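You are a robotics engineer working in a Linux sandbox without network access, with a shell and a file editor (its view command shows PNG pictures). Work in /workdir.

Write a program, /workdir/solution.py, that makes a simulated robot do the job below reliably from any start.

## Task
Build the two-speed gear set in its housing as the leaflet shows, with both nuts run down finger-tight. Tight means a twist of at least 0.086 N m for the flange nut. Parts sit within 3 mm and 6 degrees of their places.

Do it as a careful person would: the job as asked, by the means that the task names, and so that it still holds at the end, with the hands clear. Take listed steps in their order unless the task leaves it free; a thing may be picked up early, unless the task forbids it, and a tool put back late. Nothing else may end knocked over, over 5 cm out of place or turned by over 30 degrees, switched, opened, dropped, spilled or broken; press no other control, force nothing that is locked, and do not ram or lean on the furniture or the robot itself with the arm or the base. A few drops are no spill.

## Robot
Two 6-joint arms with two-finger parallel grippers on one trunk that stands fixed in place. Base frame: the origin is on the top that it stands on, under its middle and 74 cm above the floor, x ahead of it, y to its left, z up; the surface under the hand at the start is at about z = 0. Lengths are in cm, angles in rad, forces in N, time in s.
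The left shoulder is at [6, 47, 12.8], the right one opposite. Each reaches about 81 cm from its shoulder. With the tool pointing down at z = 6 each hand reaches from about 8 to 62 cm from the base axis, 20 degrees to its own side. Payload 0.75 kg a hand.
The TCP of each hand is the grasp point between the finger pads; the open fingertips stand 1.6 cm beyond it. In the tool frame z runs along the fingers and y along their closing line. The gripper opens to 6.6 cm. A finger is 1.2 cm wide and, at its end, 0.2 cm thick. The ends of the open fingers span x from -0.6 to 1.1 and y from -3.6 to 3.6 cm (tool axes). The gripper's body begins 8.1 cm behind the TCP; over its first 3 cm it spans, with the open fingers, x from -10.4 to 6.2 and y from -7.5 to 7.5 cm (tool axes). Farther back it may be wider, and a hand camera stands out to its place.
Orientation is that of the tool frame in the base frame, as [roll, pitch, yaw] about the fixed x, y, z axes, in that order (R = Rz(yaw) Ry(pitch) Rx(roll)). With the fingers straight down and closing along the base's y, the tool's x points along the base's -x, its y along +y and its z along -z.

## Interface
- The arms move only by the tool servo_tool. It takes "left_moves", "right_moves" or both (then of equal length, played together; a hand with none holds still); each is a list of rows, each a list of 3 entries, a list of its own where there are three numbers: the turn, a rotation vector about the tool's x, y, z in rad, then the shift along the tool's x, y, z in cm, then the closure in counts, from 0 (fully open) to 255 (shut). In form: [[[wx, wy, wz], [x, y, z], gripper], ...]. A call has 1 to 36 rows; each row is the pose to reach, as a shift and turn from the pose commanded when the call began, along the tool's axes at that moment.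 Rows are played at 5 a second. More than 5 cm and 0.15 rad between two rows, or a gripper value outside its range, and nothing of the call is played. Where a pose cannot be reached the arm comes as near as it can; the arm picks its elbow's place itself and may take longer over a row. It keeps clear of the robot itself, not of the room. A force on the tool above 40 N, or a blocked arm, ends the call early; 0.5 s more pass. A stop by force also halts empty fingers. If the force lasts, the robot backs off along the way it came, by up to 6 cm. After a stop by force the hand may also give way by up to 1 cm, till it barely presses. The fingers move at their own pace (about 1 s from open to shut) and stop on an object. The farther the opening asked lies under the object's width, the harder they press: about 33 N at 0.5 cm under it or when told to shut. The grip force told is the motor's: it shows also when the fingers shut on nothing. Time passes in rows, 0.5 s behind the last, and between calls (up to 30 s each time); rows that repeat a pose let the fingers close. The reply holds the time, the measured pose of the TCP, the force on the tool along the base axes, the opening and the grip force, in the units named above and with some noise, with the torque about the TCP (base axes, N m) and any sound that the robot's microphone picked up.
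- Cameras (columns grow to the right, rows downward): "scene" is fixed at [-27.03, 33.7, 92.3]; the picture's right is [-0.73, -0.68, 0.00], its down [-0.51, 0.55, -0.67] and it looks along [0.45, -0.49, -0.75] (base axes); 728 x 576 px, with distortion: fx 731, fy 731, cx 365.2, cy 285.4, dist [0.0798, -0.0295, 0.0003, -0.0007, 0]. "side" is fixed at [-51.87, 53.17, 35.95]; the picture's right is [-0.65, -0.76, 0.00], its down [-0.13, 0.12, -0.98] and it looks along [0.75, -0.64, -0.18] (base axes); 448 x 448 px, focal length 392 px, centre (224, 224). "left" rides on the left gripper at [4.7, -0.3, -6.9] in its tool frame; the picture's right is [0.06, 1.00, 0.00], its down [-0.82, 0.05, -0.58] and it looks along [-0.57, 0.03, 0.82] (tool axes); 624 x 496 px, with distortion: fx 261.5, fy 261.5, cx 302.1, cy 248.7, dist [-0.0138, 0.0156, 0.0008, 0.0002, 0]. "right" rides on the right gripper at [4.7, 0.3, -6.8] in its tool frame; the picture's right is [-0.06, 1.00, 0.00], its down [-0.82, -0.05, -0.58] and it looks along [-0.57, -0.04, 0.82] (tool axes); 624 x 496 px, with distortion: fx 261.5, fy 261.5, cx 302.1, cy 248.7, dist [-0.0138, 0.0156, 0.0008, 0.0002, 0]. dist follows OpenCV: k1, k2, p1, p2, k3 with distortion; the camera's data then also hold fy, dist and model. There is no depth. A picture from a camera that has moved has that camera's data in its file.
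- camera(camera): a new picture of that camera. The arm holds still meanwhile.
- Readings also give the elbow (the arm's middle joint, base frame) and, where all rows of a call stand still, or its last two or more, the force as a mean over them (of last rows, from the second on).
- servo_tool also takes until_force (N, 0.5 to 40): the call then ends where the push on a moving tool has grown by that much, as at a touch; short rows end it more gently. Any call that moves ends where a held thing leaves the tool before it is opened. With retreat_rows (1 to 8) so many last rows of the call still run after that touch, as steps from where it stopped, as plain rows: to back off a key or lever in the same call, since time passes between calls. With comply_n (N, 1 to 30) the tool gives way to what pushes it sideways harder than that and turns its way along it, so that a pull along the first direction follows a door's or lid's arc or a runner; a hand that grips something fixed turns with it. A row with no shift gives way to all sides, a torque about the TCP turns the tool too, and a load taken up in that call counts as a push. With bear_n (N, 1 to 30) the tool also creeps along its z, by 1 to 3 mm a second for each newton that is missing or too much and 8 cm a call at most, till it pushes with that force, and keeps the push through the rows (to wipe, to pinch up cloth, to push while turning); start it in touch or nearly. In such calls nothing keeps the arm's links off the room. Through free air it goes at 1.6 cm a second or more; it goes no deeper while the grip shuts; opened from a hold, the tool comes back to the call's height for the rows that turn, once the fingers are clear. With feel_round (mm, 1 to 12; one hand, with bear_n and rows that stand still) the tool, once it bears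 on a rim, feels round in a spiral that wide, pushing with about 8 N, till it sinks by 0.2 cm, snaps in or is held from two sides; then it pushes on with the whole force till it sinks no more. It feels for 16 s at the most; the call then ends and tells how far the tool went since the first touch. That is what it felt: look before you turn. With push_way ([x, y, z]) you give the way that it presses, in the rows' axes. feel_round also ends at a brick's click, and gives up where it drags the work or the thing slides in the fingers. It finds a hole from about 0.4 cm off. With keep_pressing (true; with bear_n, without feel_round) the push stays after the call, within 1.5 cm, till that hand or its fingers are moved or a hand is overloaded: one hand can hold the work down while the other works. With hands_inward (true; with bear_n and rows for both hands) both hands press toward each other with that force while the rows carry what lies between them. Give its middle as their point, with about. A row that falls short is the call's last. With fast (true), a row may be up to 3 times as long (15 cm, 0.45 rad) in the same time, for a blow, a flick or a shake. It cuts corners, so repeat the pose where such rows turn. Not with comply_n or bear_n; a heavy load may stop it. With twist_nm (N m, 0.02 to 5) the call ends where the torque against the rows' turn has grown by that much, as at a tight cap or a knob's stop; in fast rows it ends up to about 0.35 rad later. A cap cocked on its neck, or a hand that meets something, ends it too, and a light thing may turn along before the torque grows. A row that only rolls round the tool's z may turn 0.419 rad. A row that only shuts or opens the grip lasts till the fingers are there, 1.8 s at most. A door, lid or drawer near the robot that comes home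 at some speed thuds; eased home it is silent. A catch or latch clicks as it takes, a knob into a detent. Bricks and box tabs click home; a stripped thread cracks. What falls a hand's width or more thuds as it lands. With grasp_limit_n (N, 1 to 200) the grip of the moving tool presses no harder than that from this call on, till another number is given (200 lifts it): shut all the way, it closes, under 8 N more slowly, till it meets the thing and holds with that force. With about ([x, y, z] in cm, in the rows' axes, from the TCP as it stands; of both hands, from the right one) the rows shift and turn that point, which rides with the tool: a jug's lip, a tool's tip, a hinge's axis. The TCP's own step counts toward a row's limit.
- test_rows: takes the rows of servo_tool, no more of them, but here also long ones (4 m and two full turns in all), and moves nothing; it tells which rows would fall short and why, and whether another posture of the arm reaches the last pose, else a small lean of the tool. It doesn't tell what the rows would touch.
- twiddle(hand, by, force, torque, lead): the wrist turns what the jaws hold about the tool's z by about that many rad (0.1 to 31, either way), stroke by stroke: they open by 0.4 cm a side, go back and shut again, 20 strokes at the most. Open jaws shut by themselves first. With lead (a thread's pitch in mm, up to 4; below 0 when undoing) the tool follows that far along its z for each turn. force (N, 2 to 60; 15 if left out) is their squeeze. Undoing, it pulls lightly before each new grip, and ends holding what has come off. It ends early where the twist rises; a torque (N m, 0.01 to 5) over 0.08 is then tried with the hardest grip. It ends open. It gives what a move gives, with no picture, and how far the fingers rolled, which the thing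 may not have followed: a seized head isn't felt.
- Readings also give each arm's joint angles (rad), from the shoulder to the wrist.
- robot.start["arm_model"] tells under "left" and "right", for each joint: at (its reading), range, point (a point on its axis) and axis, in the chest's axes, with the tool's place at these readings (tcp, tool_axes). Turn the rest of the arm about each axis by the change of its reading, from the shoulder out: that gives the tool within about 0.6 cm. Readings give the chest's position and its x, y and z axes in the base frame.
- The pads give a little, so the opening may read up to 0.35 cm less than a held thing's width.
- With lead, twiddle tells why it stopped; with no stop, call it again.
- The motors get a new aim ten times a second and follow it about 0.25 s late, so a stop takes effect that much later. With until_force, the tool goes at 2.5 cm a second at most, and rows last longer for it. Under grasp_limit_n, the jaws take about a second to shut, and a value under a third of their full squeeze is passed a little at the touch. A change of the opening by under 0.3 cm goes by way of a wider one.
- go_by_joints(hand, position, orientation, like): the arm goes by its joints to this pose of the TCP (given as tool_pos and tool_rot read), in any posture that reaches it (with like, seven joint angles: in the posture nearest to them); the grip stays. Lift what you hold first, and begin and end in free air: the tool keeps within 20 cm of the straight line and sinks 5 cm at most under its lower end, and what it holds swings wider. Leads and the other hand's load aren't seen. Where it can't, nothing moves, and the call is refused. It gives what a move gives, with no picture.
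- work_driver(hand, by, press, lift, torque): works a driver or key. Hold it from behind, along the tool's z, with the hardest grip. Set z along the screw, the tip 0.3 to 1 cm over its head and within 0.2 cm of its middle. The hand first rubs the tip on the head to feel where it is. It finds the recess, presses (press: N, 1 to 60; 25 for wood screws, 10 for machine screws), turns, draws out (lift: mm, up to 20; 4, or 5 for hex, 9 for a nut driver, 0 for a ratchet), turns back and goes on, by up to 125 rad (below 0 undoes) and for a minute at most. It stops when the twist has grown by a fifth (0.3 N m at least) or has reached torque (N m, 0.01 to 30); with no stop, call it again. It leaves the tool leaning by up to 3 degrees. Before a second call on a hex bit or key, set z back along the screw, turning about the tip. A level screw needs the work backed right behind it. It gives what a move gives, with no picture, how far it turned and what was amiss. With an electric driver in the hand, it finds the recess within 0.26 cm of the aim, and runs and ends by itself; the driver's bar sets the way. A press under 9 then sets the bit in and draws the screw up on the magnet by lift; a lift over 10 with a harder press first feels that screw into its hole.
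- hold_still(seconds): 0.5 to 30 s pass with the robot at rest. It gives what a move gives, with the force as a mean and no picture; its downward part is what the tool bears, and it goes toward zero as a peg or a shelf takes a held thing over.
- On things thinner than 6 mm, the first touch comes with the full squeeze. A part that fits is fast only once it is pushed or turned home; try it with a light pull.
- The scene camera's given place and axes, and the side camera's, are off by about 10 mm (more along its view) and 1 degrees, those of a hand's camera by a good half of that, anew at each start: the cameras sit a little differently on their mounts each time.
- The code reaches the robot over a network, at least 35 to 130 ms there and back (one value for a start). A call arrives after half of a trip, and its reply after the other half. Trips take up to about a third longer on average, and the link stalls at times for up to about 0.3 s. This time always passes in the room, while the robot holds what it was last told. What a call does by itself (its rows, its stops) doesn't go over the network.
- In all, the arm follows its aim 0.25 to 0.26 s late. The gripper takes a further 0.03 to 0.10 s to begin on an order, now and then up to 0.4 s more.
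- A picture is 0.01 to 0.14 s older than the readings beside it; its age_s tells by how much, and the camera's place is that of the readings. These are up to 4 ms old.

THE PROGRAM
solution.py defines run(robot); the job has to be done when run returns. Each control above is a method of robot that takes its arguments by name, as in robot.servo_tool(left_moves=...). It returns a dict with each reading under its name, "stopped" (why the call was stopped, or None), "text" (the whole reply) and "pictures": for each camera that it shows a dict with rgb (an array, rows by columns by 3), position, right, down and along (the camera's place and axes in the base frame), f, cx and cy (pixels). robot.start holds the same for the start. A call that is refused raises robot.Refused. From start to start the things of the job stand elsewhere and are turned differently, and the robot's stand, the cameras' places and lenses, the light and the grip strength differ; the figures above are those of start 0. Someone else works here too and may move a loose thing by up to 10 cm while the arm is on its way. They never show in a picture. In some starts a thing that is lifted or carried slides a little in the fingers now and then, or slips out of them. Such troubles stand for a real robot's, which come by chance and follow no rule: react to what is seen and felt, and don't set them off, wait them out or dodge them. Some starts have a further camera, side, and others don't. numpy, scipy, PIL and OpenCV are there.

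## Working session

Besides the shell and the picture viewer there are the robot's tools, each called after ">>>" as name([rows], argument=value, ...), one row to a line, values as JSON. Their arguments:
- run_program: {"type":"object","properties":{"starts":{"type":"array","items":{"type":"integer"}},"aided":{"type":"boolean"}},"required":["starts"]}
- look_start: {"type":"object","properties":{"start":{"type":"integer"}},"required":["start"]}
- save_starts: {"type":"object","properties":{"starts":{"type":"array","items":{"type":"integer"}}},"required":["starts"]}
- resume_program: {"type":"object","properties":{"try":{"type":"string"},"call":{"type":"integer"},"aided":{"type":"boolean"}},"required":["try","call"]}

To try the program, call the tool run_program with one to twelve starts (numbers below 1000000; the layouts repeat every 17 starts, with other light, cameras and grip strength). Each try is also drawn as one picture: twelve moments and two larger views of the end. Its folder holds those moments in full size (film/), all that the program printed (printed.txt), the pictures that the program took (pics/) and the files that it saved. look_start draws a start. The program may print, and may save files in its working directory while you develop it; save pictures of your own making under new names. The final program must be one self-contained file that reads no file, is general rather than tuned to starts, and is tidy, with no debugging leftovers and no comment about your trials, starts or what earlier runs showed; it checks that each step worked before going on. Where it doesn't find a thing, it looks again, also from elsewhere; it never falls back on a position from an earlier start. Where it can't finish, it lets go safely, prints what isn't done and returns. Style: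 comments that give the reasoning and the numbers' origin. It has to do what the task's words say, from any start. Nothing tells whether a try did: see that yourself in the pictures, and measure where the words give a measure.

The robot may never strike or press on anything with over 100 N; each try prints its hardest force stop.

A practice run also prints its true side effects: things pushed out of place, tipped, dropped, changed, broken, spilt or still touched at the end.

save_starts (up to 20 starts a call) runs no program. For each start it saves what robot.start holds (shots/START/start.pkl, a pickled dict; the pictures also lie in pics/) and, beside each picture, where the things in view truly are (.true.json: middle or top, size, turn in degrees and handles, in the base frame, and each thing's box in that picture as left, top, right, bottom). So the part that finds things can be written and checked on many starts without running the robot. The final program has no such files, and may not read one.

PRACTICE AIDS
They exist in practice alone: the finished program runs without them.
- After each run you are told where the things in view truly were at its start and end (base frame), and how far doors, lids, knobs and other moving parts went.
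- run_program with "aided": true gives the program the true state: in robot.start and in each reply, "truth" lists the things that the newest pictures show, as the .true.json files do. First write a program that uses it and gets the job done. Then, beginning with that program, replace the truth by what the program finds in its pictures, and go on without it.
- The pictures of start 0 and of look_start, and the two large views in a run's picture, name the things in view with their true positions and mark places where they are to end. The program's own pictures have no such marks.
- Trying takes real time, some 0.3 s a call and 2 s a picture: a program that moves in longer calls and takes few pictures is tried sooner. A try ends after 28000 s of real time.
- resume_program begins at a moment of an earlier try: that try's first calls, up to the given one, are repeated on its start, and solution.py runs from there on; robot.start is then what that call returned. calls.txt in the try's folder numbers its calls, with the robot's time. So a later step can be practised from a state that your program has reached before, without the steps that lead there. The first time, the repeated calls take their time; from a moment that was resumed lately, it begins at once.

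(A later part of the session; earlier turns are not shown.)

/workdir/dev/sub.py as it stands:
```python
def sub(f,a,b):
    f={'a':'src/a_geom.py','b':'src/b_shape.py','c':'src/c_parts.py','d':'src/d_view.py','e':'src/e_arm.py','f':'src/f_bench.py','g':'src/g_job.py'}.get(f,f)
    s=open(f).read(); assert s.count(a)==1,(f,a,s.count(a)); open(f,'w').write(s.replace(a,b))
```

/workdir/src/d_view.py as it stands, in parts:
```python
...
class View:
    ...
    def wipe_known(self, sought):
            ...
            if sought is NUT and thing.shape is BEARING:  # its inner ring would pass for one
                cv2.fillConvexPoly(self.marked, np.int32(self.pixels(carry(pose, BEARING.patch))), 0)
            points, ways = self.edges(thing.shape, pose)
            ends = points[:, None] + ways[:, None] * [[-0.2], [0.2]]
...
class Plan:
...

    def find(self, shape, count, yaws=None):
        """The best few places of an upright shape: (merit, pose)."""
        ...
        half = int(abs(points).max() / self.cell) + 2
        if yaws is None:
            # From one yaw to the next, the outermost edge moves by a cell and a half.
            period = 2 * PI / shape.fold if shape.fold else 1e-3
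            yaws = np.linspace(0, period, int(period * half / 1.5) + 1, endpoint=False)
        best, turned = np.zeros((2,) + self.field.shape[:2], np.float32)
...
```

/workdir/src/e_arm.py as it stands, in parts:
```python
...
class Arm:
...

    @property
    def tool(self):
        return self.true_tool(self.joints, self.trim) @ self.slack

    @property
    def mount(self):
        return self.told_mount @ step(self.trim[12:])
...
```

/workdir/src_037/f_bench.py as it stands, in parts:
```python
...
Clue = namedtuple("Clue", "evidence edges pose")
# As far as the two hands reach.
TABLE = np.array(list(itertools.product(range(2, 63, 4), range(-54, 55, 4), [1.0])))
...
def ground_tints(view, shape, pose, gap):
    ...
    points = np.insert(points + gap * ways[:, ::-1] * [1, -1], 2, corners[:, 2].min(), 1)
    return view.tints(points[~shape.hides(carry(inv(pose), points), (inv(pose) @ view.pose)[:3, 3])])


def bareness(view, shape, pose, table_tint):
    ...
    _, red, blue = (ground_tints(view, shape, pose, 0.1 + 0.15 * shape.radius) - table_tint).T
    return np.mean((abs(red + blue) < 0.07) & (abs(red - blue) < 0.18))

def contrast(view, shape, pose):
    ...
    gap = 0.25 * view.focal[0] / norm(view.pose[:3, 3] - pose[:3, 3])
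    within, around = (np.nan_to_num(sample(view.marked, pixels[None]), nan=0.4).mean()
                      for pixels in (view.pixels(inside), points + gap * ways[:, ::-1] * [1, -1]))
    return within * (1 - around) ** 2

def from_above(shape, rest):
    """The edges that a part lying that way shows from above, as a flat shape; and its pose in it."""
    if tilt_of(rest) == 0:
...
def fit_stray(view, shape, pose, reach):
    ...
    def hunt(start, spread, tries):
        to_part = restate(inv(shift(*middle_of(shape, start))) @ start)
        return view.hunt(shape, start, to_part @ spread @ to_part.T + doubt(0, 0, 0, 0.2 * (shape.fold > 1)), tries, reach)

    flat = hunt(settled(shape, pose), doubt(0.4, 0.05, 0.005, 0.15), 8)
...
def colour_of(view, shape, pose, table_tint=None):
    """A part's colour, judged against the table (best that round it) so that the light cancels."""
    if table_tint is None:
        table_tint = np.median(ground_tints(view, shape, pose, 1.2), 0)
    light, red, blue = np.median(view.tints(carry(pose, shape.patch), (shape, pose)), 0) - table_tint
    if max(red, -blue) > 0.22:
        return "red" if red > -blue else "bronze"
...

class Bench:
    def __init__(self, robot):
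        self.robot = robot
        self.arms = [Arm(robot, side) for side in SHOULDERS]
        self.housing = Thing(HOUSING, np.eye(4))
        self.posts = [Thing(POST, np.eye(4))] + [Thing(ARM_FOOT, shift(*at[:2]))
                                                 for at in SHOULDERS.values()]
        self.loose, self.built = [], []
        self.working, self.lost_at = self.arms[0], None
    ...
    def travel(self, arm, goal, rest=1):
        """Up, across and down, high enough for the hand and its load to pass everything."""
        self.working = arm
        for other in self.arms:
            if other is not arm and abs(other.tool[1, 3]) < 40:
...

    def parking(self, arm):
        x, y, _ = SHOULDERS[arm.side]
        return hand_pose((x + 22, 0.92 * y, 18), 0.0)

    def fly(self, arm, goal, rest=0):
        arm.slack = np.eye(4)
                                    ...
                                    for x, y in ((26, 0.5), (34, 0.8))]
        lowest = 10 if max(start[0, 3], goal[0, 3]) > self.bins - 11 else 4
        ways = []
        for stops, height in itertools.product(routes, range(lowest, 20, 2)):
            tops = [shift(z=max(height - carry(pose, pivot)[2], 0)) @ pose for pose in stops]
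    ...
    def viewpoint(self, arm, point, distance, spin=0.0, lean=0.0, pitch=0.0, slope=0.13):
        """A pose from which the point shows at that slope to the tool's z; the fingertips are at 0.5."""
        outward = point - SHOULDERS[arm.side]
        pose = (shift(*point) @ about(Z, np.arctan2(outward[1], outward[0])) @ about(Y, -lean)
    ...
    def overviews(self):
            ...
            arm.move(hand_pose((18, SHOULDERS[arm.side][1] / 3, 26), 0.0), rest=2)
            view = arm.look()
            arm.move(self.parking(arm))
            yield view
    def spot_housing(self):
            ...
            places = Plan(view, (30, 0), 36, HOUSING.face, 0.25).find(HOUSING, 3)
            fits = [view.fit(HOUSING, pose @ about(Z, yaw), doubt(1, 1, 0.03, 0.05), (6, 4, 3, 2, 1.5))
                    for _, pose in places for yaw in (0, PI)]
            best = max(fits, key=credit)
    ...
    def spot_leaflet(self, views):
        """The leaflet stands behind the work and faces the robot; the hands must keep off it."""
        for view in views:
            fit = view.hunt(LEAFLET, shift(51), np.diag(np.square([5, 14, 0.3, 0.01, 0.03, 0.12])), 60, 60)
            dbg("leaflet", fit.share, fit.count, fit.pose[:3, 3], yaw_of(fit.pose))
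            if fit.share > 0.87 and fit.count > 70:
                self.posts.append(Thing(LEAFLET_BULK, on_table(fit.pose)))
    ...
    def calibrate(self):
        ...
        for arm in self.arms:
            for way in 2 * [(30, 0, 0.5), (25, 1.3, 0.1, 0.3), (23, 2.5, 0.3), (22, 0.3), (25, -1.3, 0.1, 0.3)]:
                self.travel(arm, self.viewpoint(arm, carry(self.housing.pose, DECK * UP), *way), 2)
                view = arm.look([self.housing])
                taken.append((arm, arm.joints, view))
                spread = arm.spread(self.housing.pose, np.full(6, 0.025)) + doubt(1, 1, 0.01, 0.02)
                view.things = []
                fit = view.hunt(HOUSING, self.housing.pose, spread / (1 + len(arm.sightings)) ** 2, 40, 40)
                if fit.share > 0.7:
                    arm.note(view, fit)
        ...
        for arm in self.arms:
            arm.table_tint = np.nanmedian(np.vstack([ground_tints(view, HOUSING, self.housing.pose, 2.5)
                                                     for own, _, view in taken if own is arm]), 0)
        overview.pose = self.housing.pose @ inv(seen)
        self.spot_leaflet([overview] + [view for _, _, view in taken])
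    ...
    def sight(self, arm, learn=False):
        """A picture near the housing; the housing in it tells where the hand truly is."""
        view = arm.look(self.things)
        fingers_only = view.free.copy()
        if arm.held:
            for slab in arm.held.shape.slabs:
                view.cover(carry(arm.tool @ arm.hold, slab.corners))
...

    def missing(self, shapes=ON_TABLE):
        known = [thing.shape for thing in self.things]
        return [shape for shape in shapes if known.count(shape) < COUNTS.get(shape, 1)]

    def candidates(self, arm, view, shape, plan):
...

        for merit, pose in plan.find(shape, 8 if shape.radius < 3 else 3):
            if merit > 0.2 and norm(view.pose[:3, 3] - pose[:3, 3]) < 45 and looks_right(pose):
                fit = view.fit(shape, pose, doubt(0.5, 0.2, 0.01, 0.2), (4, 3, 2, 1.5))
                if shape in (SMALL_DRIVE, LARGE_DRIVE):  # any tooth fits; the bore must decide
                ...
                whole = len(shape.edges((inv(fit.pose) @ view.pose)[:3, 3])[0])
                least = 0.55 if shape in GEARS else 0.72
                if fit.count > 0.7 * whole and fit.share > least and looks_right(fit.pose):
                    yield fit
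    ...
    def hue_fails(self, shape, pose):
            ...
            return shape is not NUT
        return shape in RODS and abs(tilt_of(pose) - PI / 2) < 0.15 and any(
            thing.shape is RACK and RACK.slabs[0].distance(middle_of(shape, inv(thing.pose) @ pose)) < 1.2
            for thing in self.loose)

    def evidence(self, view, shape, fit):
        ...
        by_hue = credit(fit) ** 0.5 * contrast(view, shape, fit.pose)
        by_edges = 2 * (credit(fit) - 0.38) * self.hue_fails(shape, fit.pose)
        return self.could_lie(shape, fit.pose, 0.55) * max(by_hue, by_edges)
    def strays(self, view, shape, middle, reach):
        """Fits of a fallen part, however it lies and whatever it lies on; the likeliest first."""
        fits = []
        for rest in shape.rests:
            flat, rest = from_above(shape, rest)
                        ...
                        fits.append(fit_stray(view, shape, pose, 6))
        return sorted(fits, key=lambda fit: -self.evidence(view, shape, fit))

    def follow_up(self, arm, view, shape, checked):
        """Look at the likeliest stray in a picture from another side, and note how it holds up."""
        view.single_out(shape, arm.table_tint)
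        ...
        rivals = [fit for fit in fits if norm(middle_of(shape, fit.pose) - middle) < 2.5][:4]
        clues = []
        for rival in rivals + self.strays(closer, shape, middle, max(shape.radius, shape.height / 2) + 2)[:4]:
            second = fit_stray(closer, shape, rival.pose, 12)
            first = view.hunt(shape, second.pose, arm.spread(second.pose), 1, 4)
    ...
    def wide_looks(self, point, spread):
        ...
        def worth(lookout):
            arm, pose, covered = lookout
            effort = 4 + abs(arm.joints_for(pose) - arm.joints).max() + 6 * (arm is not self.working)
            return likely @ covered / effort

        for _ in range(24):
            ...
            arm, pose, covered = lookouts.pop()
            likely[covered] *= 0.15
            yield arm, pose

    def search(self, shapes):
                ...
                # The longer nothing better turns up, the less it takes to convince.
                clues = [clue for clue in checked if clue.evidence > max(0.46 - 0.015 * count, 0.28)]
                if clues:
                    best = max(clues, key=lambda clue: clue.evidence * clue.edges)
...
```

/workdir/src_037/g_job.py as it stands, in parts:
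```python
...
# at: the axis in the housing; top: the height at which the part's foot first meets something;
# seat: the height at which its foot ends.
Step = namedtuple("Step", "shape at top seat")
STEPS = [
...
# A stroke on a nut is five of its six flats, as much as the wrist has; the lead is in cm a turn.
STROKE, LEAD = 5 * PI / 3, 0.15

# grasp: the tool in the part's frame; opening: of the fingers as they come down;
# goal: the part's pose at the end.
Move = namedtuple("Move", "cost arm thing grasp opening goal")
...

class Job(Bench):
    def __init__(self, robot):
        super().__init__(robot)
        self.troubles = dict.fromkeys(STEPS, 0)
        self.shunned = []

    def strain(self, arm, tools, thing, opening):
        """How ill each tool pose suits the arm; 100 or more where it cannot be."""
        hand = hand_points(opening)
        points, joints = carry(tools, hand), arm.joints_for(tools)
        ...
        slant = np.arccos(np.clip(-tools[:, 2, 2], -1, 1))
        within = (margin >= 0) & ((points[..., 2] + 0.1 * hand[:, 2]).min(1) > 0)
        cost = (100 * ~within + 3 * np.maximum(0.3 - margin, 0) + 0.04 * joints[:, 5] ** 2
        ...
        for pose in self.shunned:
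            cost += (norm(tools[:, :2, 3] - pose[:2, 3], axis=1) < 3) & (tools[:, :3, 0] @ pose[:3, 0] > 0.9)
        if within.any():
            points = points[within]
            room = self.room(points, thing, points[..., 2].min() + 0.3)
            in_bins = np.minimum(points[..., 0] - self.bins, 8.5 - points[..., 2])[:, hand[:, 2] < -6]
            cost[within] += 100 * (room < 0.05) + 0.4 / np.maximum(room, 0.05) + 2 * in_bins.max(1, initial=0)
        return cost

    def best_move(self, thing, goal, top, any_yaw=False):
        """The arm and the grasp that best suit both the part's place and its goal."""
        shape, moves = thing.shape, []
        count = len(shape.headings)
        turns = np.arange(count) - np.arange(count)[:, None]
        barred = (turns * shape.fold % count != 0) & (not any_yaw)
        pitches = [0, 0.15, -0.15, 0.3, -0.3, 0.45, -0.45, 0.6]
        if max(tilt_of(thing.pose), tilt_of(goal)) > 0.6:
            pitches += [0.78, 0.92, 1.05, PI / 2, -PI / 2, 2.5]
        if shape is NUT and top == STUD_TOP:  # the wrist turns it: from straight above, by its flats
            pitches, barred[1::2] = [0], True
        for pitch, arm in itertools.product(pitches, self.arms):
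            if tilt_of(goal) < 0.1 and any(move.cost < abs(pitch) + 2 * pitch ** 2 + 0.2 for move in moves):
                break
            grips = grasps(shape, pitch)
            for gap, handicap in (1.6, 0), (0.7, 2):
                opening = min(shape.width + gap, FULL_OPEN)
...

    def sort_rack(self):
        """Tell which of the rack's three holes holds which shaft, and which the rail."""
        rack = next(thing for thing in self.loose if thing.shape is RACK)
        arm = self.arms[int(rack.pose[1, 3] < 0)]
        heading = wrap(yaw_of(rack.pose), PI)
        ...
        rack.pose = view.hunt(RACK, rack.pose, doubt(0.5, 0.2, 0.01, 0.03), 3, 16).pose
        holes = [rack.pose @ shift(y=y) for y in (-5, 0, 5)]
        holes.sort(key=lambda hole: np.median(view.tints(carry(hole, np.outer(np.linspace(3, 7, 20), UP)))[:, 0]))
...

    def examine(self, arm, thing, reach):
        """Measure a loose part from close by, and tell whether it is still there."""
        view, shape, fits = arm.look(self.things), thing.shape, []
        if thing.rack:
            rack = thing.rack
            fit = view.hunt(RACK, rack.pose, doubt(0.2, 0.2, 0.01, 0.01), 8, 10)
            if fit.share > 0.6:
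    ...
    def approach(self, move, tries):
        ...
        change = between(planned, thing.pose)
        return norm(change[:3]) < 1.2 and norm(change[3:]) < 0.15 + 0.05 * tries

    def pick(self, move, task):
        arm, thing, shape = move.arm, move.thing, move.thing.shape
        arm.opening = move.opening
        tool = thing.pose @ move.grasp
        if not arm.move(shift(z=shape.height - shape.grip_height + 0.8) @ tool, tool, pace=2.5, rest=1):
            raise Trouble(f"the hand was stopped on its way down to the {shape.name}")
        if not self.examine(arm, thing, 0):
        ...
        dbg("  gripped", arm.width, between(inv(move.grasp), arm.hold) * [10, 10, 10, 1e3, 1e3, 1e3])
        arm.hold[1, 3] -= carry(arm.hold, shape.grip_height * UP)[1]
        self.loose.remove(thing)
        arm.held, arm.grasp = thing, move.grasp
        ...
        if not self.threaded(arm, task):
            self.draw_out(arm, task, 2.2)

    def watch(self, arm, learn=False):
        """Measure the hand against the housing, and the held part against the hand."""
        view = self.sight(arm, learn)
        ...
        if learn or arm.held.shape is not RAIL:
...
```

```bash
cd /workdir; cat > t.py <<'EOF'
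exec(open('dev/sub.py').read())
sub('d','''                cv2.fillConvexPoly(self.marked, np.int32(self.pixels(carry(pose, BEARING.patch))), 0)
''','''                ring = self.pixels(carry(pose, BEARING.patch))
                cv2.fillConvexPoly(self.marked, np.int32(ring), 0)
''')
sub('d','count, yaws=None):','count):')
sub('d','''        if yaws is None:
            # From one yaw to the next, the outermost edge moves by a cell and a half.
            period = 2 * PI / shape.fold if shape.fold else 1e-3
            yaws =''','''        # From one yaw to the next, the outermost edge moves by a cell and a half.
        period = 2 * PI / shape.fold if shape.fold else 1e-3
        yaws =''')
# ---------------- f ----------------
sub('f','''    return view.tints(points[~shape.hides(carry(inv(pose), points), (inv(pose) @ view.pose)[:3, 3])])
''','''    hidden = shape.hides(carry(inv(pose), points), (inv(pose) @ view.pose)[:3, 3])
    return view.tints(points[~hidden])
''')
sub('f','''    return np.mean((abs(red + blue)''','''    # Shade and lamps shift a colour between warm and cold, but hardly toward green or purple.
    return np.mean((abs(red + blue)''')
sub('f','''    within, around = (np.nan_to_num(sample(view.marked, pixels[None]), nan=0.4).mean()
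                      for pixels in (view.pixels(inside), points + gap * ways[:, ::-1] * [1, -1]))
''','''    outside = points + gap * ways[:, ::-1] * [1, -1]
    # What a finger hides speaks neither for nor against it.
    within, around = (np.nan_to_num(sample(view.marked, pixels[None]), nan=0.4).mean()
                      for pixels in (view.pixels(inside), outside))
''')
sub('f','''    """The edges that a part lying that way shows from above, as a flat shape; and its pose in it."""''',
'''    """What a part lying that way shows from above, as a flat shape; and the part's pose in it."""''')
sub('f','''        return view.hunt(shape, start, to_part @ spread @ to_part.T + doubt(0, 0, 0, 0.2 * (shape.fold > 1)), tries, reach)
''','''        spread = to_part @ spread @ to_part.T + doubt(0, 0, 0, 0.2 * (shape.fold > 1))
        return view.hunt(shape, start, spread, tries, reach)
''')
sub('f','''    """A part's colour, judged against the table (best that round it) so that the light cancels."""''',
'''    """A part's colour, judged against the table (best that round it) to cancel the light."""''')
sub('f','''    light, red, blue = np.median(view.tints(carry(pose, shape.patch), (shape, pose)), 0) - table_tint
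''','''    tints = view.tints(carry(pose, shape.patch), (shape, pose))
    light, red, blue = np.median(tints, 0) - table_tint
    # The limits lie midway between the materials' values.
''')
sub('f','''class Bench:
    def __init__''','''class Bench:
    """What is known of the table.

    posts: obstacles that are no part of the job; working: the arm that went to the work last;
    lost_at: where a part was last seen before it went missing.
    """

    def __init__''')
sub('f','''        """Up, across and down, high enough for the hand and its load to pass everything."""
        self.working = arm
''','''        """Take a hand to a pose; the other one first gets out of the way."""
        self.working = arm
''')
sub('f','''    def parking(self, arm):
''','''    def parking(self, arm):
        """Ahead of its own shoulder, where the other arm never comes."""
''')
s=open('src/f_bench.py').read()
i=s.index('    def fly(self'); j=s.index('        lowest = 10 if')
s=s[:i]+'''    def routes(self, arm, goal):
        """The straight way, and ways round what is in the middle through the arm's own side."""
        def over_housing(stops):
            places = carry(inv(self.housing.pose), np.array(stops)[:, :3, 3] * [1, 1, 0])
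            return HOUSING.slabs[1].distance(np.linspace(places[:-1], places[1:], 30)).min() < 4

        direct = arm.line(arm.tool, goal, 5.0)
        middle, routes = direct[len(direct) // 2], [[arm.tool, goal]]
        for x, y in (26, 0.5), (34, 0.8), (16, 0.5):
            via = shift(*(x, y * SHOULDERS[arm.side][1]) - middle[:2, 3]) @ middle
            via = via @ about(Z, arm.joints_for(middle)[5] - arm.joints_for(via)[5])
            routes.append([arm.tool, via, goal])
        # What falls into the housing may be beyond the fingers, so a load goes round it if it can.
        return sorted(routes, key=over_housing) if arm.held else routes

    def fly(self, arm, goal, rest=0):
        """Up, across and down, as low as leaves the hand and its load 1.4 cm of room.

        That is more than the arm trails its aim by, and a part that slips has not far to fall.
        """
        arm.slack = np.eye(4)
        points, pivot = hand_points(max(arm.width, arm.opening)), [0, 0, TIP_Z]
        if arm.held:
            load = carry(arm.hold, arm.held.shape.corners[::3])
            points, pivot = np.vstack([points, load]), arm.hold[:3, 3]
        start = arm.tool
'''+s[j:]
open('src/f_bench.py','w').write(s)
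sub('f','itertools.product(routes, range','itertools.product(self.routes(arm, goal), range')
sub('f','''        """A pose from which the point shows at that slope to the tool's z; the fingertips are at 0.5."""
''','''        """A pose from which the camera sees a point at that distance.

        The line of sight has that slope to the tool's z; the fingertips are at 0.5.
        The hand is spun from facing outward, and leans toward the shoulder.
        """
''')
sub('f','''            fits = [view.fit(HOUSING, pose @ about(Z, yaw), doubt(1, 1, 0.03, 0.05), (6, 4, 3, 2, 1.5))
''','''            spread = doubt(1, 1, 0.03, 0.05)  # the cameras are off by 1 cm and a degree or two
            fits = [view.fit(HOUSING, pose @ about(Z, yaw), spread, (6, 4, 3, 2, 1.5))
''')
sub('f','''        for view in views:
            fit = view.hunt(LEAFLET, shift(51), np.diag(np.square([5, 14, 0.3, 0.01, 0.03, 0.12])), 60, 60)
''','''        anywhere_behind = np.diag(np.square([5, 14, 0.3, 0.01, 0.03, 0.12]))
        for view in views:
            fit = view.hunt(LEAFLET, shift(51), anywhere_behind, 60, 60)
''')
sub('f','''            if fit.share > 0.87 and''','''            # Straight lines are everywhere, so nearly all of its outline has to show.
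            if fit.share > 0.87 and''')
sub('f','''            for way in 2 * [(30, 0, 0.5), (25, 1.3, 0.1, 0.3), (23, 2.5, 0.3), (22, 0.3), (25, -1.3, 0.1, 0.3)]:
''','''            for way in 2 * SURVEY:
''')
sub('f','''# As far as the two hands reach.''','''# Looks at the housing that between them turn every joint: distance, spin, lean and pitch.
SURVEY = (30, 0, 0.5), (25, 1.3, 0.1, 0.3), (23, 2.5, 0.3), (22, 0.3), (25, -1.3, 0.1, 0.3)
# As far as the two hands reach.''')
sub('f','''                view = arm.look([self.housing])
''','''                view = arm.look()
''')
sub('f','''                view.things = []
                fit = view.hunt(HOUSING, self.housing.pose, spread / (1 + len(arm.sightings)) ** 2, 40, 40)
''','''                spread /= (1 + len(arm.sightings)) ** 2
                fit = view.hunt(HOUSING, self.housing.pose, spread, 40, 40)
''')
sub('f','''            arm.table_tint = np.nanmedian(np.vstack([ground_tints(view, HOUSING, self.housing.pose, 2.5)
                                                     for own, _, view in taken if own is arm]), 0)
''','''            tints = [ground_tints(view, HOUSING, self.housing.pose, 2.5)
                     for own, _, view in taken if own is arm]
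            arm.table_tint = np.nanmedian(np.vstack(tints), 0)
''')
sub('f','''        """A picture near the housing; the housing in it tells where the hand truly is."""
''','''        """A picture near the housing; the housing in it tells where the hand truly is.

        learn: the sighting also goes into the arm's trim.
        """
''')
sub('f','''    def missing(self, shapes=ON_TABLE):
''','''    def missing(self, shapes=ON_TABLE):
        """Those of the shapes of which fewer are known than the leaflet lists."""
''')
sub('f','''        for merit, pose in plan.find(shape, 8 if shape.radius < 3 else 3):
''','''        for merit, pose in plan.find(shape, 8 if shape.radius < 3 else 3):
            # Beyond 45 cm, a nut is no more than ten pixels wide.
''')
sub('f','least = 0.55 if shape in GEARS else 0.72\n','least = 0.55 if shape in GEARS else 0.72  # teeth blur from afar\n')
sub('f','''        by_edges = 2 *''','''        # Where only edges can tell, they count by what they have over those of clutter.
        by_edges = 2 *''')
s=open('src/f_bench.py').read()
i=s.index('        fits = []\n        for rest in shape.rests'); j=s.index('        return sorted(fits, key=lambda fit: -self.evidence')
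s=s[:i]+'''        def promising(merit, pose):
            return (merit > 0.15 and self.could_lie(shape, pose, 0.9)
                    and (merit > 0.25 and self.hue_fails(shape, pose)
                         or contrast(view, shape, pose) > 0.25))

        # It may lie on the table, on something flat, on the rack, the deck or the plate.
        fits, grounds = [], (0, 1, RACK.height, DECK) + (PLATE_TOP,) * (shape in (BEARING, NUT))
        for rest in shape.rests:
            flat, rest = from_above(shape, rest)
            quarters = [0] if flat is shape else range(4)
            # An upright part with a bore may also hang anywhere on a shaft.
            for ground in grounds + (4, 6, 8) * (flat is shape and shape not in RODS):
                plan = Plan(view, middle, reach, ground + flat.face, 0.125)
                places = plan.find(flat, 2 + int(reach / 2))
                for (merit, place), quarter in itertools.product(places, quarters):
                    pose = place @ about(Z, quarter * PI / 2) @ rest
                    if promising(merit, pose):
                        fits.append(fit_stray(view, shape, pose, 6))
'''+s[j:]
open('src/f_bench.py','w').write(s)
sub('f','''        """Look at the likeliest stray in a picture from another side, and note how it holds up."""''',
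'''        """Look at the likeliest stray in a picture from another side, and add it to checked."""''')
sub('f','''        clues = []
        for rival in rivals + self.strays(closer, shape, middle, max(shape.radius, shape.height / 2) + 2)[:4]:
''','''        rivals += self.strays(closer, shape, middle, max(shape.radius, shape.height / 2) + 2)[:4]
        clues = []
        for rival in rivals:
''')
sub('f','''            effort = 4 + abs(arm.joints_for(pose) - arm.joints).max() + 6 * (arm is not self.working)
            return likely @ covered / effort
''','''            swing = abs(arm.joints_for(pose) - arm.joints).max()
            seconds = 4 + swing + 6 * (arm is not self.working)
            return likely @ covered / seconds
''')
sub('f','likely[covered] *= 0.15\n','likely[covered] *= 0.15  # the chance that a picture misses a part that is in it\n')
sub('f','''                clues = [clue for clue in checked if clue.evidence > max(0.46 - 0.015 * count, 0.28)]
''','''                enough = max(0.46 - 0.015 * count, 0.28)
                clues = [clue for clue in checked if clue.evidence > enough]
''')
EOF
python t.py; for f in src/[a-f]*.py; do awk -v f=$f 'length>100 && $0 !~ /^ *(dbg|save)\(/ {print f": "$0}' $f; done
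```

```text
src/f_bench.py:             thing.shape is RACK and RACK.slabs[0].distance(middle_of(shape, inv(thing.pose) @ pose)) < 1.2
src/f_bench.py:                 raise Trouble("not found: " + ", ".join(shape.name for shape in self.missing(shapes)))
```

```bash
cd /workdir; cat > t.py <<'EOF'
exec(open('dev/sub.py').read())
sub('f','''        return shape in RODS and abs(tilt_of(pose) - PI / 2) < 0.15 and any(
            thing.shape is RACK and RACK.slabs[0].distance(middle_of(shape, inv(thing.pose) @ pose)) < 1.2
            for thing in self.loose)
''','''        return (shape in RODS and abs(tilt_of(pose) - PI / 2) < 0.15
                and RACK.slabs[0].distance(middle_of(shape, inv(self.rack.pose) @ pose)) < 1.2)
''')
sub('f','''    @property
    def bins(self):''','''    @property
    def rack(self):
        return next(thing for thing in self.loose if thing.shape is RACK)

    @property
    def bins(self):''')
sub('f','''                raise Trouble("not found: " + ", ".join(shape.name for shape in self.missing(shapes)))
''','''                names = [shape.name for shape in self.missing(shapes)]
                raise Trouble("not found: " + ", ".join(names))
''')
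# ---------------- g ----------------
sub('g','''# seat: the height at which its foot ends.
''','''# seat: the height at which its foot ends. The order is the leaflet's; the heights are those of the
# pockets and the parts, added up.
''')
sub('g','''STROKE, LEAD = 5 * PI / 3, 0.15
''','''STROKE, LEAD = 5 * PI / 3, 0.15
# The task asks for 0.086 N m; half as much again covers the scatter of the wrist's friction.
TIGHT = 0.13
''')
sub('g','''class Job(Bench):
    def __init__''','''class Job(Bench):
    """troubles: how often each step has failed; shunned: hand poses at which this step failed."""

    def __init__''')
sub('g','''    def strain(self, arm, tools, thing, opening):
        """How ill each tool pose suits the arm; 100 or more where it cannot be."""
''','''    # -- choosing an arm and a grasp --

    def strain(self, arm, tools, thing, opening):
        """How ill each tool pose suits the arm: under 1 is easy, 100 or more cannot be.

        It grows near a joint's limit, with the hand's slant, and close to anything but thing.
        """
''')
sub('g','''        within = (margin >= 0) &''','''        # The hand has to stay over the table, by a tenth of the way back from its tips.
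        within = (margin >= 0) &''')
sub('g','''            cost += (norm(tools[:, :2, 3] - pose[:2, 3], axis=1) < 3) & (tools[:, :3, 0] @ pose[:3, 0] > 0.9)
''','''            same_place = norm(tools[:, :2, 3] - pose[:2, 3], axis=1) < 3
            cost += same_place & (tools[:, :3, 0] @ pose[:3, 0] > 0.9)
''')
sub('g','''            in_bins = np.minimum(points[..., 0] - self.bins, 8.5 - points[..., 2])[:, hand[:, 2] < -6]
            cost[within] += 100 * (room < 0.05) + 0.4 / np.maximum(room, 0.05) + 2 * in_bins.max(1, initial=0)
''','''            body = points[:, hand[:, 2] < -6]
            in_bins = np.minimum(body[..., 0] - self.bins, 8.5 - body[..., 2]).max(1, initial=0)
            cost[within] += 100 * (room < 0.05) + 0.4 / np.maximum(room, 0.05) + 2 * in_bins
''')
sub('g','''        """The arm and the grasp that best suit both the part's place and its goal."""
        shape, moves = thing.shape, []
''','''        """The arm and the grasp that best suit both the part's place and its goal.

        top: the height from which the part is lowered; any_yaw: it may end turned any way.
        """
        shape, moves = thing.shape, []
        # The heading may change on the way by any turn that leaves the part looking the same.
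''')
sub('g','''            pitches += [0.78, 0.92, 1.05, PI / 2, -PI / 2, 2.5]
''','''            pitches += [0.78, 0.92, 1.05, PI / 2, -PI / 2, 2.5]  # to set a fallen part up again
''')
sub('g','''        if shape is NUT and top == STUD_TOP:  # the wrist turns it: from straight above, by its flats
''','''        if shape is NUT and top == STUD_TOP:
            # The wrist is to turn it, so it is taken from straight above and by its flats.
''')
sub('g','''            if tilt_of(goal) < 0.1 and any(move.cost < abs(pitch) + 2 * pitch ** 2 + 0.2 for move in moves):
                break
            grips = grasps(shape, pitch)
''','''            at_best = abs(pitch) + 2 * pitch ** 2 + 0.2
            if tilt_of(goal) < 0.1 and any(move.cost < at_best for move in moves):
                break
            grips = grasps(shape, pitch)
            # 0.8 cm a side is more than the hand lands off; in a tight spot less has to do.
''')
sub('g','''    def sort_rack(self):
        """Tell which of the rack's three holes holds which shaft, and which the rail."""
        rack = next(thing for thing in self.loose if thing.shape is RACK)
''','''    # -- picking up --

    def sort_rack(self):
        """Tell the rods in the rack apart: the input shaft is dark, and the rail is thin."""
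        def lightness(hole):
            return np.median(view.tints(carry(hole, np.outer(np.linspace(3, 7, 20), UP)))[:, 0])

        def thinness(hole):
            rail, shaft = (view.fit(rod, hole @ shift(z=feet[rod]), doubt(0.03, 0.03, 0.01, 0.01))
                           for rod in (RAIL, OUTPUT_SHAFT))
            return rail.share - shaft.share

        # The shafts rest on their shoulders, the rail on the bottom of its hole.
        rack, feet = self.rack, dict(zip(RODS, (0.9, 0.9, 0.4)))
''')
s=open('src/g_job.py').read()
i=s.index('        holes = [rack.pose @'); j=s.index('    def examine(')
s=s[:i]+'''        holes = sorted((rack.pose @ shift(y=y) for y in (-5, 0, 5)), key=lightness)
        holes[1:] = sorted(holes[1:], key=thinness)
        for shape, hole in zip(RODS, holes):
            self.loose.append(Thing(shape, hole @ shift(z=feet[shape]), rack))

'''+s[j:]
open('src/g_job.py','w').write(s)
sub('g','''        """Measure a loose part from close by, and tell whether it is still there."""
''','''        """Measure a loose part from close by, and tell whether it is still there.

        Someone may have moved it, so it is sought within reach of where it was.
        """
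''')
sub('g','''        return norm(change[:3]) < 1.2''','''        # A tilt that is hard to measure must not keep it from being picked for ever.
        return norm(change[:3]) < 1.2''')
sub('g','''    def pick(self, move, task):
''','''    def pick(self, move, task):
        """Go down round the part, look at it once more, shut the fingers and lift it."""
''')
sub('g','''        if not arm.move(shift(z=shape.height - shape.grip_height + 0.8) @ tool, tool, pace=2.5, rest=1):
''','''        above = shift(z=shape.height - shape.grip_height + 0.8) @ tool
        if not arm.move(above, tool, pace=2.5, rest=1):
''')
sub('g','''shape.grip_height * UP)[1]
''','''shape.grip_height * UP)[1]  # the pads have centred it
''')
sub('g','''            self.draw_out(arm, task, 2.2)

    def watch(self, arm, learn=False):
        """Measure the hand against the housing, and the held part against the hand."""
        view = self.sight(arm, learn)
        # The camera looks along the rail, and close to a bore it takes that rim for the rail's foot.
''','''            self.draw_out(arm, task, RACK.height + 0.4)

    # -- fitting --

    def watch(self, arm, learn=False):
        """Measure the hand against the housing and the part in it; gives the foot's height."""
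        view = self.sight(arm, learn)
        # The camera looks along the rail, and near a bore it takes that rim for the rail's foot.
''')
sub('g','''    def measure_hold(self, arm, view):
''','''    def measure_hold(self, arm, view):
        """See how the part sits in the fingers: near where it should, or else slipped far."""
''')
sub('g','''            spread = size ** 2 * slides @ slides.T + doubt(0.04, 0.02, 0.01, 0.5 * size, shape.grip_height)
''','''            spread = doubt(0.04, 0.02, 0.01, 0.5 * size, shape.grip_height)
            spread += size ** 2 * slides @ slides.T
''')
sub('g','''        if tilt_of(arm.grasp @ arm.hold) > 0.4:
''','''        # To make up for more than this, the hand would have to lean into the work.
        if tilt_of(arm.grasp @ arm.hold) > 0.4:
''')
sub('g','''        """Move the held part through poses."""''','''        """Move the held part through poses; gives the height that its foot has reached."""''')
sub('g','''        ways = 0.28 * np.sin(PI * part ** 0.7) * np.exp(6j * PI * part)
        played = arm.follow([pose @ shift(way.real, way.imag, 0.35 * (1 - t)) @ about(Z, twist * np.sin(2 * PI * t))
                             @ inv(arm.hold) for t, way in zip(part, ways)], touching=True)
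''','''        # Three rounds that widen to 0.28 cm and close again; the joints' play takes up half of it.
        ways = 0.28 * np.sin(PI * part ** 0.7) * np.exp(6j * PI * part)
        poses = [shift(way.real, way.imag, 0.35 * (1 - t)) @ about(Z, twist * np.sin(2 * PI * t))
                 for t, way in zip(part, ways)]
        played = arm.follow(pose @ poses @ inv(arm.hold), touching=True)
''')
sub('g','''            if task.at == OUTPUT:
''','''            if task.at == OUTPUT:  # it turns against its drive gear, with a gap facing each tooth
''')
sub('g','''        if task.shape is RAIL:
            goal[:2, 3]''','''        if task.shape is RAIL:  # it passes through both the fork and the boss under it
            goal[:2, 3]''')
sub('g','''            arm.move(shift(*push + 1.2 * UP) @ above, shift(*push) @ above, pace=0.7, touching=True, rest=1)
            dbg("  pressed", between(shift(*push) @ above, arm.tool)''','''            pressing = shift(*push) @ above
            arm.move(shift(z=1.2) @ pressing, pressing, pace=0.7, touching=True, rest=1)
            dbg("  pressed", between(pressing, arm.tool)''')
sub('g','''        spread = doubt(0.1, 0.2, 0.06 if shape is BEARING else 0.02, 0.3 if shape is INPUT_SHAFT else 0.05)
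        for arm, lookout in itertools.chain([(arm, None)], self.close_looks(carry(seat, shape.face * UP), 14)):
''','''        spread = doubt(0.1, 0.2, 0.06 if shape is BEARING else 0.02,
                       0.3 if shape is INPUT_SHAFT else 0.05)
        # First from where the hand is, then from other sides.
        lookouts = self.close_looks(carry(seat, shape.face * UP), 14)
        for arm, lookout in itertools.chain([(arm, None)], lookouts):
''')
sub('g','''            # A hole has the same edges as the rod that should fill it, so the colour must agree too.
            if credit(fit) > 0.42 and colour_of(view, shape, fit.pose, arm.table_tint) == shape.colour:
''','''            # A hole has the edges of the rod that should fill it, so the colour must agree too.
            if (credit(fit) > 0.42
                    and colour_of(view, shape, fit.pose, arm.table_tint) == shape.colour):
''')
sub('g','''        # A bearing can wedge just short of its seat, and its clear edges allow a closer check.
''','''        # Most parts either drop home or stay a whole ledge too high, which is 0.5 cm or more.
        # A bearing can wedge just short of its seat, and its clear edges allow a closer check.
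''')
sub('g','''        """Lower the held part to its seat in short steps, working it past whatever holds it up."""
''','''        """Lower the held part to its seat, working it past whatever holds it up; gives its pose.

        The arm gives like a spring of some 12 N a cm. Aiming at most 0.85 cm beyond the part thus
        keeps the push near 10 N, and a part that stays 0.27 cm over its aim has met something.
        """
''')
sub('g','''            home = task.seat + 0.36''','''            # The last ledge on which anything can catch is the rim of a pocket, 0.5 cm up.
            home = task.seat + 0.36''')
sub('g','''                if pitch and height < task.top - 0.8:
''','''                # Golden sections of a tooth and of a circle never try the same place twice.
                if pitch and height < task.top - 0.8:
''')
sub('g','''        for lift in (-0.1, 0.05, -0.25, 0.2):
            self.hover(arm, goal @ shift(2.2))
            self.bring(arm, goal @ shift(2.2, 0, lift), goal @ shift(-0.1, 0, lift), pace=0.3, touching=True)
''','''        # 2.2 cm back, the prongs are clear of the collar. The groove leaves them 0.3 cm of play.
        for lift in (-0.1, 0.05, -0.25, 0.2):
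            self.hover(arm, goal @ shift(2.2))
            outside, inside = goal @ shift(2.2, 0, lift), goal @ shift(-0.1, 0, lift)
            self.bring(arm, outside, inside, pace=0.3, touching=True)
''')
sub('g','''self.bring(arm, goal @ shift(2.2, 0, lift), pace=0.5''','''self.bring(arm, outside, pace=0.5''')
sub('g','''        idle = []
        for _ in range(16):
''','''        # Free strokes show the wrist's own friction. The stud takes eight; twice that is allowed.
        # Near the plate they are slow, since a stop takes effect a quarter of a second late.
        idle = []
        for _ in range(16):
''')
sub('g','twist_nm=0.13','twist_nm=TIGHT')
sub('g','if twist > 0.13 and','if twist > TIGHT and')
sub('g','''                arm.roll(0.12, 0.03)
''','''                arm.roll(0.12, 0.03)  # a tight nut keeps up its twist, a rough spot does not
''')
sub('g','''    def put_down(self, arm, pose):''','''    # -- setting down, and handing over by way of the table --

    def put_down(self, arm, pose):''')
sub('g','''        corners = carry(spots, thing.shape.corners[::5])
''','''        corners = carry(spots, thing.shape.corners[::5])
        # Behind x = 44 the leaflet would be in the hand's way.
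''')
sub('g','''        """The best move to a spot on the table, and the cost of going on from there to the goal."""''',
'''        """The best move to a spot on the table, and the cost of going on from there to goal."""''')
sub('g','''            # So near the table a hand turns by 1.6 rad at most; the nut falls on its foot from there.''',
'''            # So near the table a hand turns by 1.6 rad at most; from there the nut falls upright.''')
sub('g','''        """The best move to the seat; a lying part that is alike at both ends may go either end up."""''',
'''        """The best move to the seat; a lying part with like ends may go either end up."""''')
sub('g','''            ways.append((self.best_move(thing, self.goal(task), task.top, shape in (INPUT_SHAFT, NUT)), pose))
''','''            move = self.best_move(thing, self.goal(task), task.top, shape in (INPUT_SHAFT, NUT))
            ways.append((move, pose))
''')
sub('g','''            if move.cost > 3:
''','''            # Setting it down on the way is worth it only in place of an awkward grasp.
            if move.cost > 3:
''')
sub('g','''    def empty_hands(self, task):''','''    # -- the steps --

    def empty_hands(self, task):''')
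sub('g','''            if thing.rack and norm(back) < 20:
''','''            if thing.rack and norm(back) < 20:  # it may have dropped back into its hole
''')
sub('g','''    except (Trouble, robot.Refused) as trouble:
        dbg("GIVEUP", trouble)
''','''    except Exception as trouble:  # whatever it was, the hands still have to let go safely
        dbg("GIVEUP", repr(trouble), "" if isinstance(trouble, Trouble) else "EXC " + _tb.format_exc().replace("\\n", " "))
''')
sub('g','''def run(robot):
''','''def run(robot):
    """Measure the arms, find the parts, build the gear set and stand back."""
''')
EOF
python t.py; for f in src/*.py; do awk -v f=$f 'length>100 && $0 !~ /^ *(dbg|save)\(/ {print f": "$0}' $f; done; python build.py; python -c "import solution"; grep -n "pressed" runs/037_start104*/dbg.txt | head -3; ls runs/037_start104*/ | head -30
```

```text
src/g_job.py:             fit = view.hunt(shape, thing.pose, doubt(0.35, 0.08, 0.005, 0.04), 3, 20 if reach else 12)
src/g_job.py:         thing.pose = fit.pose @ about(Z, (wrap(change, 2 * PI / shape.fold) if shape.fold else 0) - change)
src/g_job.py:         """Bring the open hand over the part, and tell whether it still lies as the move needs it."""
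src/g_job.py:         return task.shape is NUT and apart(pose, self.goal(task)) < 0.5 and pose[2, 3] < task.top - 0.2
src/g_job.py:                 relays.append((0.5 * first.cost + onward + 0.01 * apart(place, spot), first, onward))
53:[60 133s]   pressed [ 2.16 -0.21 -7.06  5.61  7.03 -0.3 ]
79:[83 168s]   pressed [ -4.83   0.88  -8.03   1.28 -11.3   -0.12]
393:[333 543s]   pressed [ -1.92   0.57  -7.92  -0.35 -19.86   3.17]
calls.txt
dbg.txt
film
film.png
im
pics
printed.txt
rec.pkl
solution.py
state_0.pkl
state_1.pkl
state_10.pkl
state_11.pkl
state_12.pkl
state_13.pkl
state_14.pkl
state_15.pkl
state_16.pkl
state_17.pkl
state_2.pkl
state_3.pkl
state_4.pkl
state_5.pkl
state_6.pkl
state_7.pkl
state_8.pkl
state_9.pkl
```

```bash
cd /workdir; cat > t.py <<'EOF'
exec(open('dev/sub.py').read())
sub('g','''            fit = view.hunt(shape, thing.pose, doubt(0.35, 0.08, 0.005, 0.04), 3, 20 if reach else 12)
''','''            spread = doubt(0.35, 0.08, 0.005, 0.04)
            fit = view.hunt(shape, thing.pose, spread, 3, 20 if reach else 12)
''')
sub('g','''        thing.pose = fit.pose @ about(Z, (wrap(change, 2 * PI / shape.fold) if shape.fold else 0) - change)
''','''        least = wrap(change, 2 * PI / shape.fold) if shape.fold else 0
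        thing.pose = fit.pose @ about(Z, least - change)
''')
sub('g','"""Bring the open hand over the part, and tell whether it still lies as the move needs it."""','"""Bring the open hand over the part, and tell whether it still lies as planned."""')
sub('g','''        return task.shape is NUT and apart(pose, self.goal(task)) < 0.5 and pose[2, 3] < task.top - 0.2
''','''        return (task.shape is NUT and apart(pose, self.goal(task)) < 0.5
                and pose[2, 3] < task.top - 0.2)
''')
sub('g','''                relays.append((0.5 * first.cost + onward + 0.01 * apart(place, spot), first, onward))
''','''                cost = 0.5 * first.cost + onward + 0.01 * apart(place, spot)
                relays.append((cost, first, onward))
''')
EOF
python t.py; python build.py; python -c "import solution"; du -sh runs; df -h /workdir | tail -1
```

```text
9.7G	runs
/dev/vda        252G   12G   70G  14% /
```

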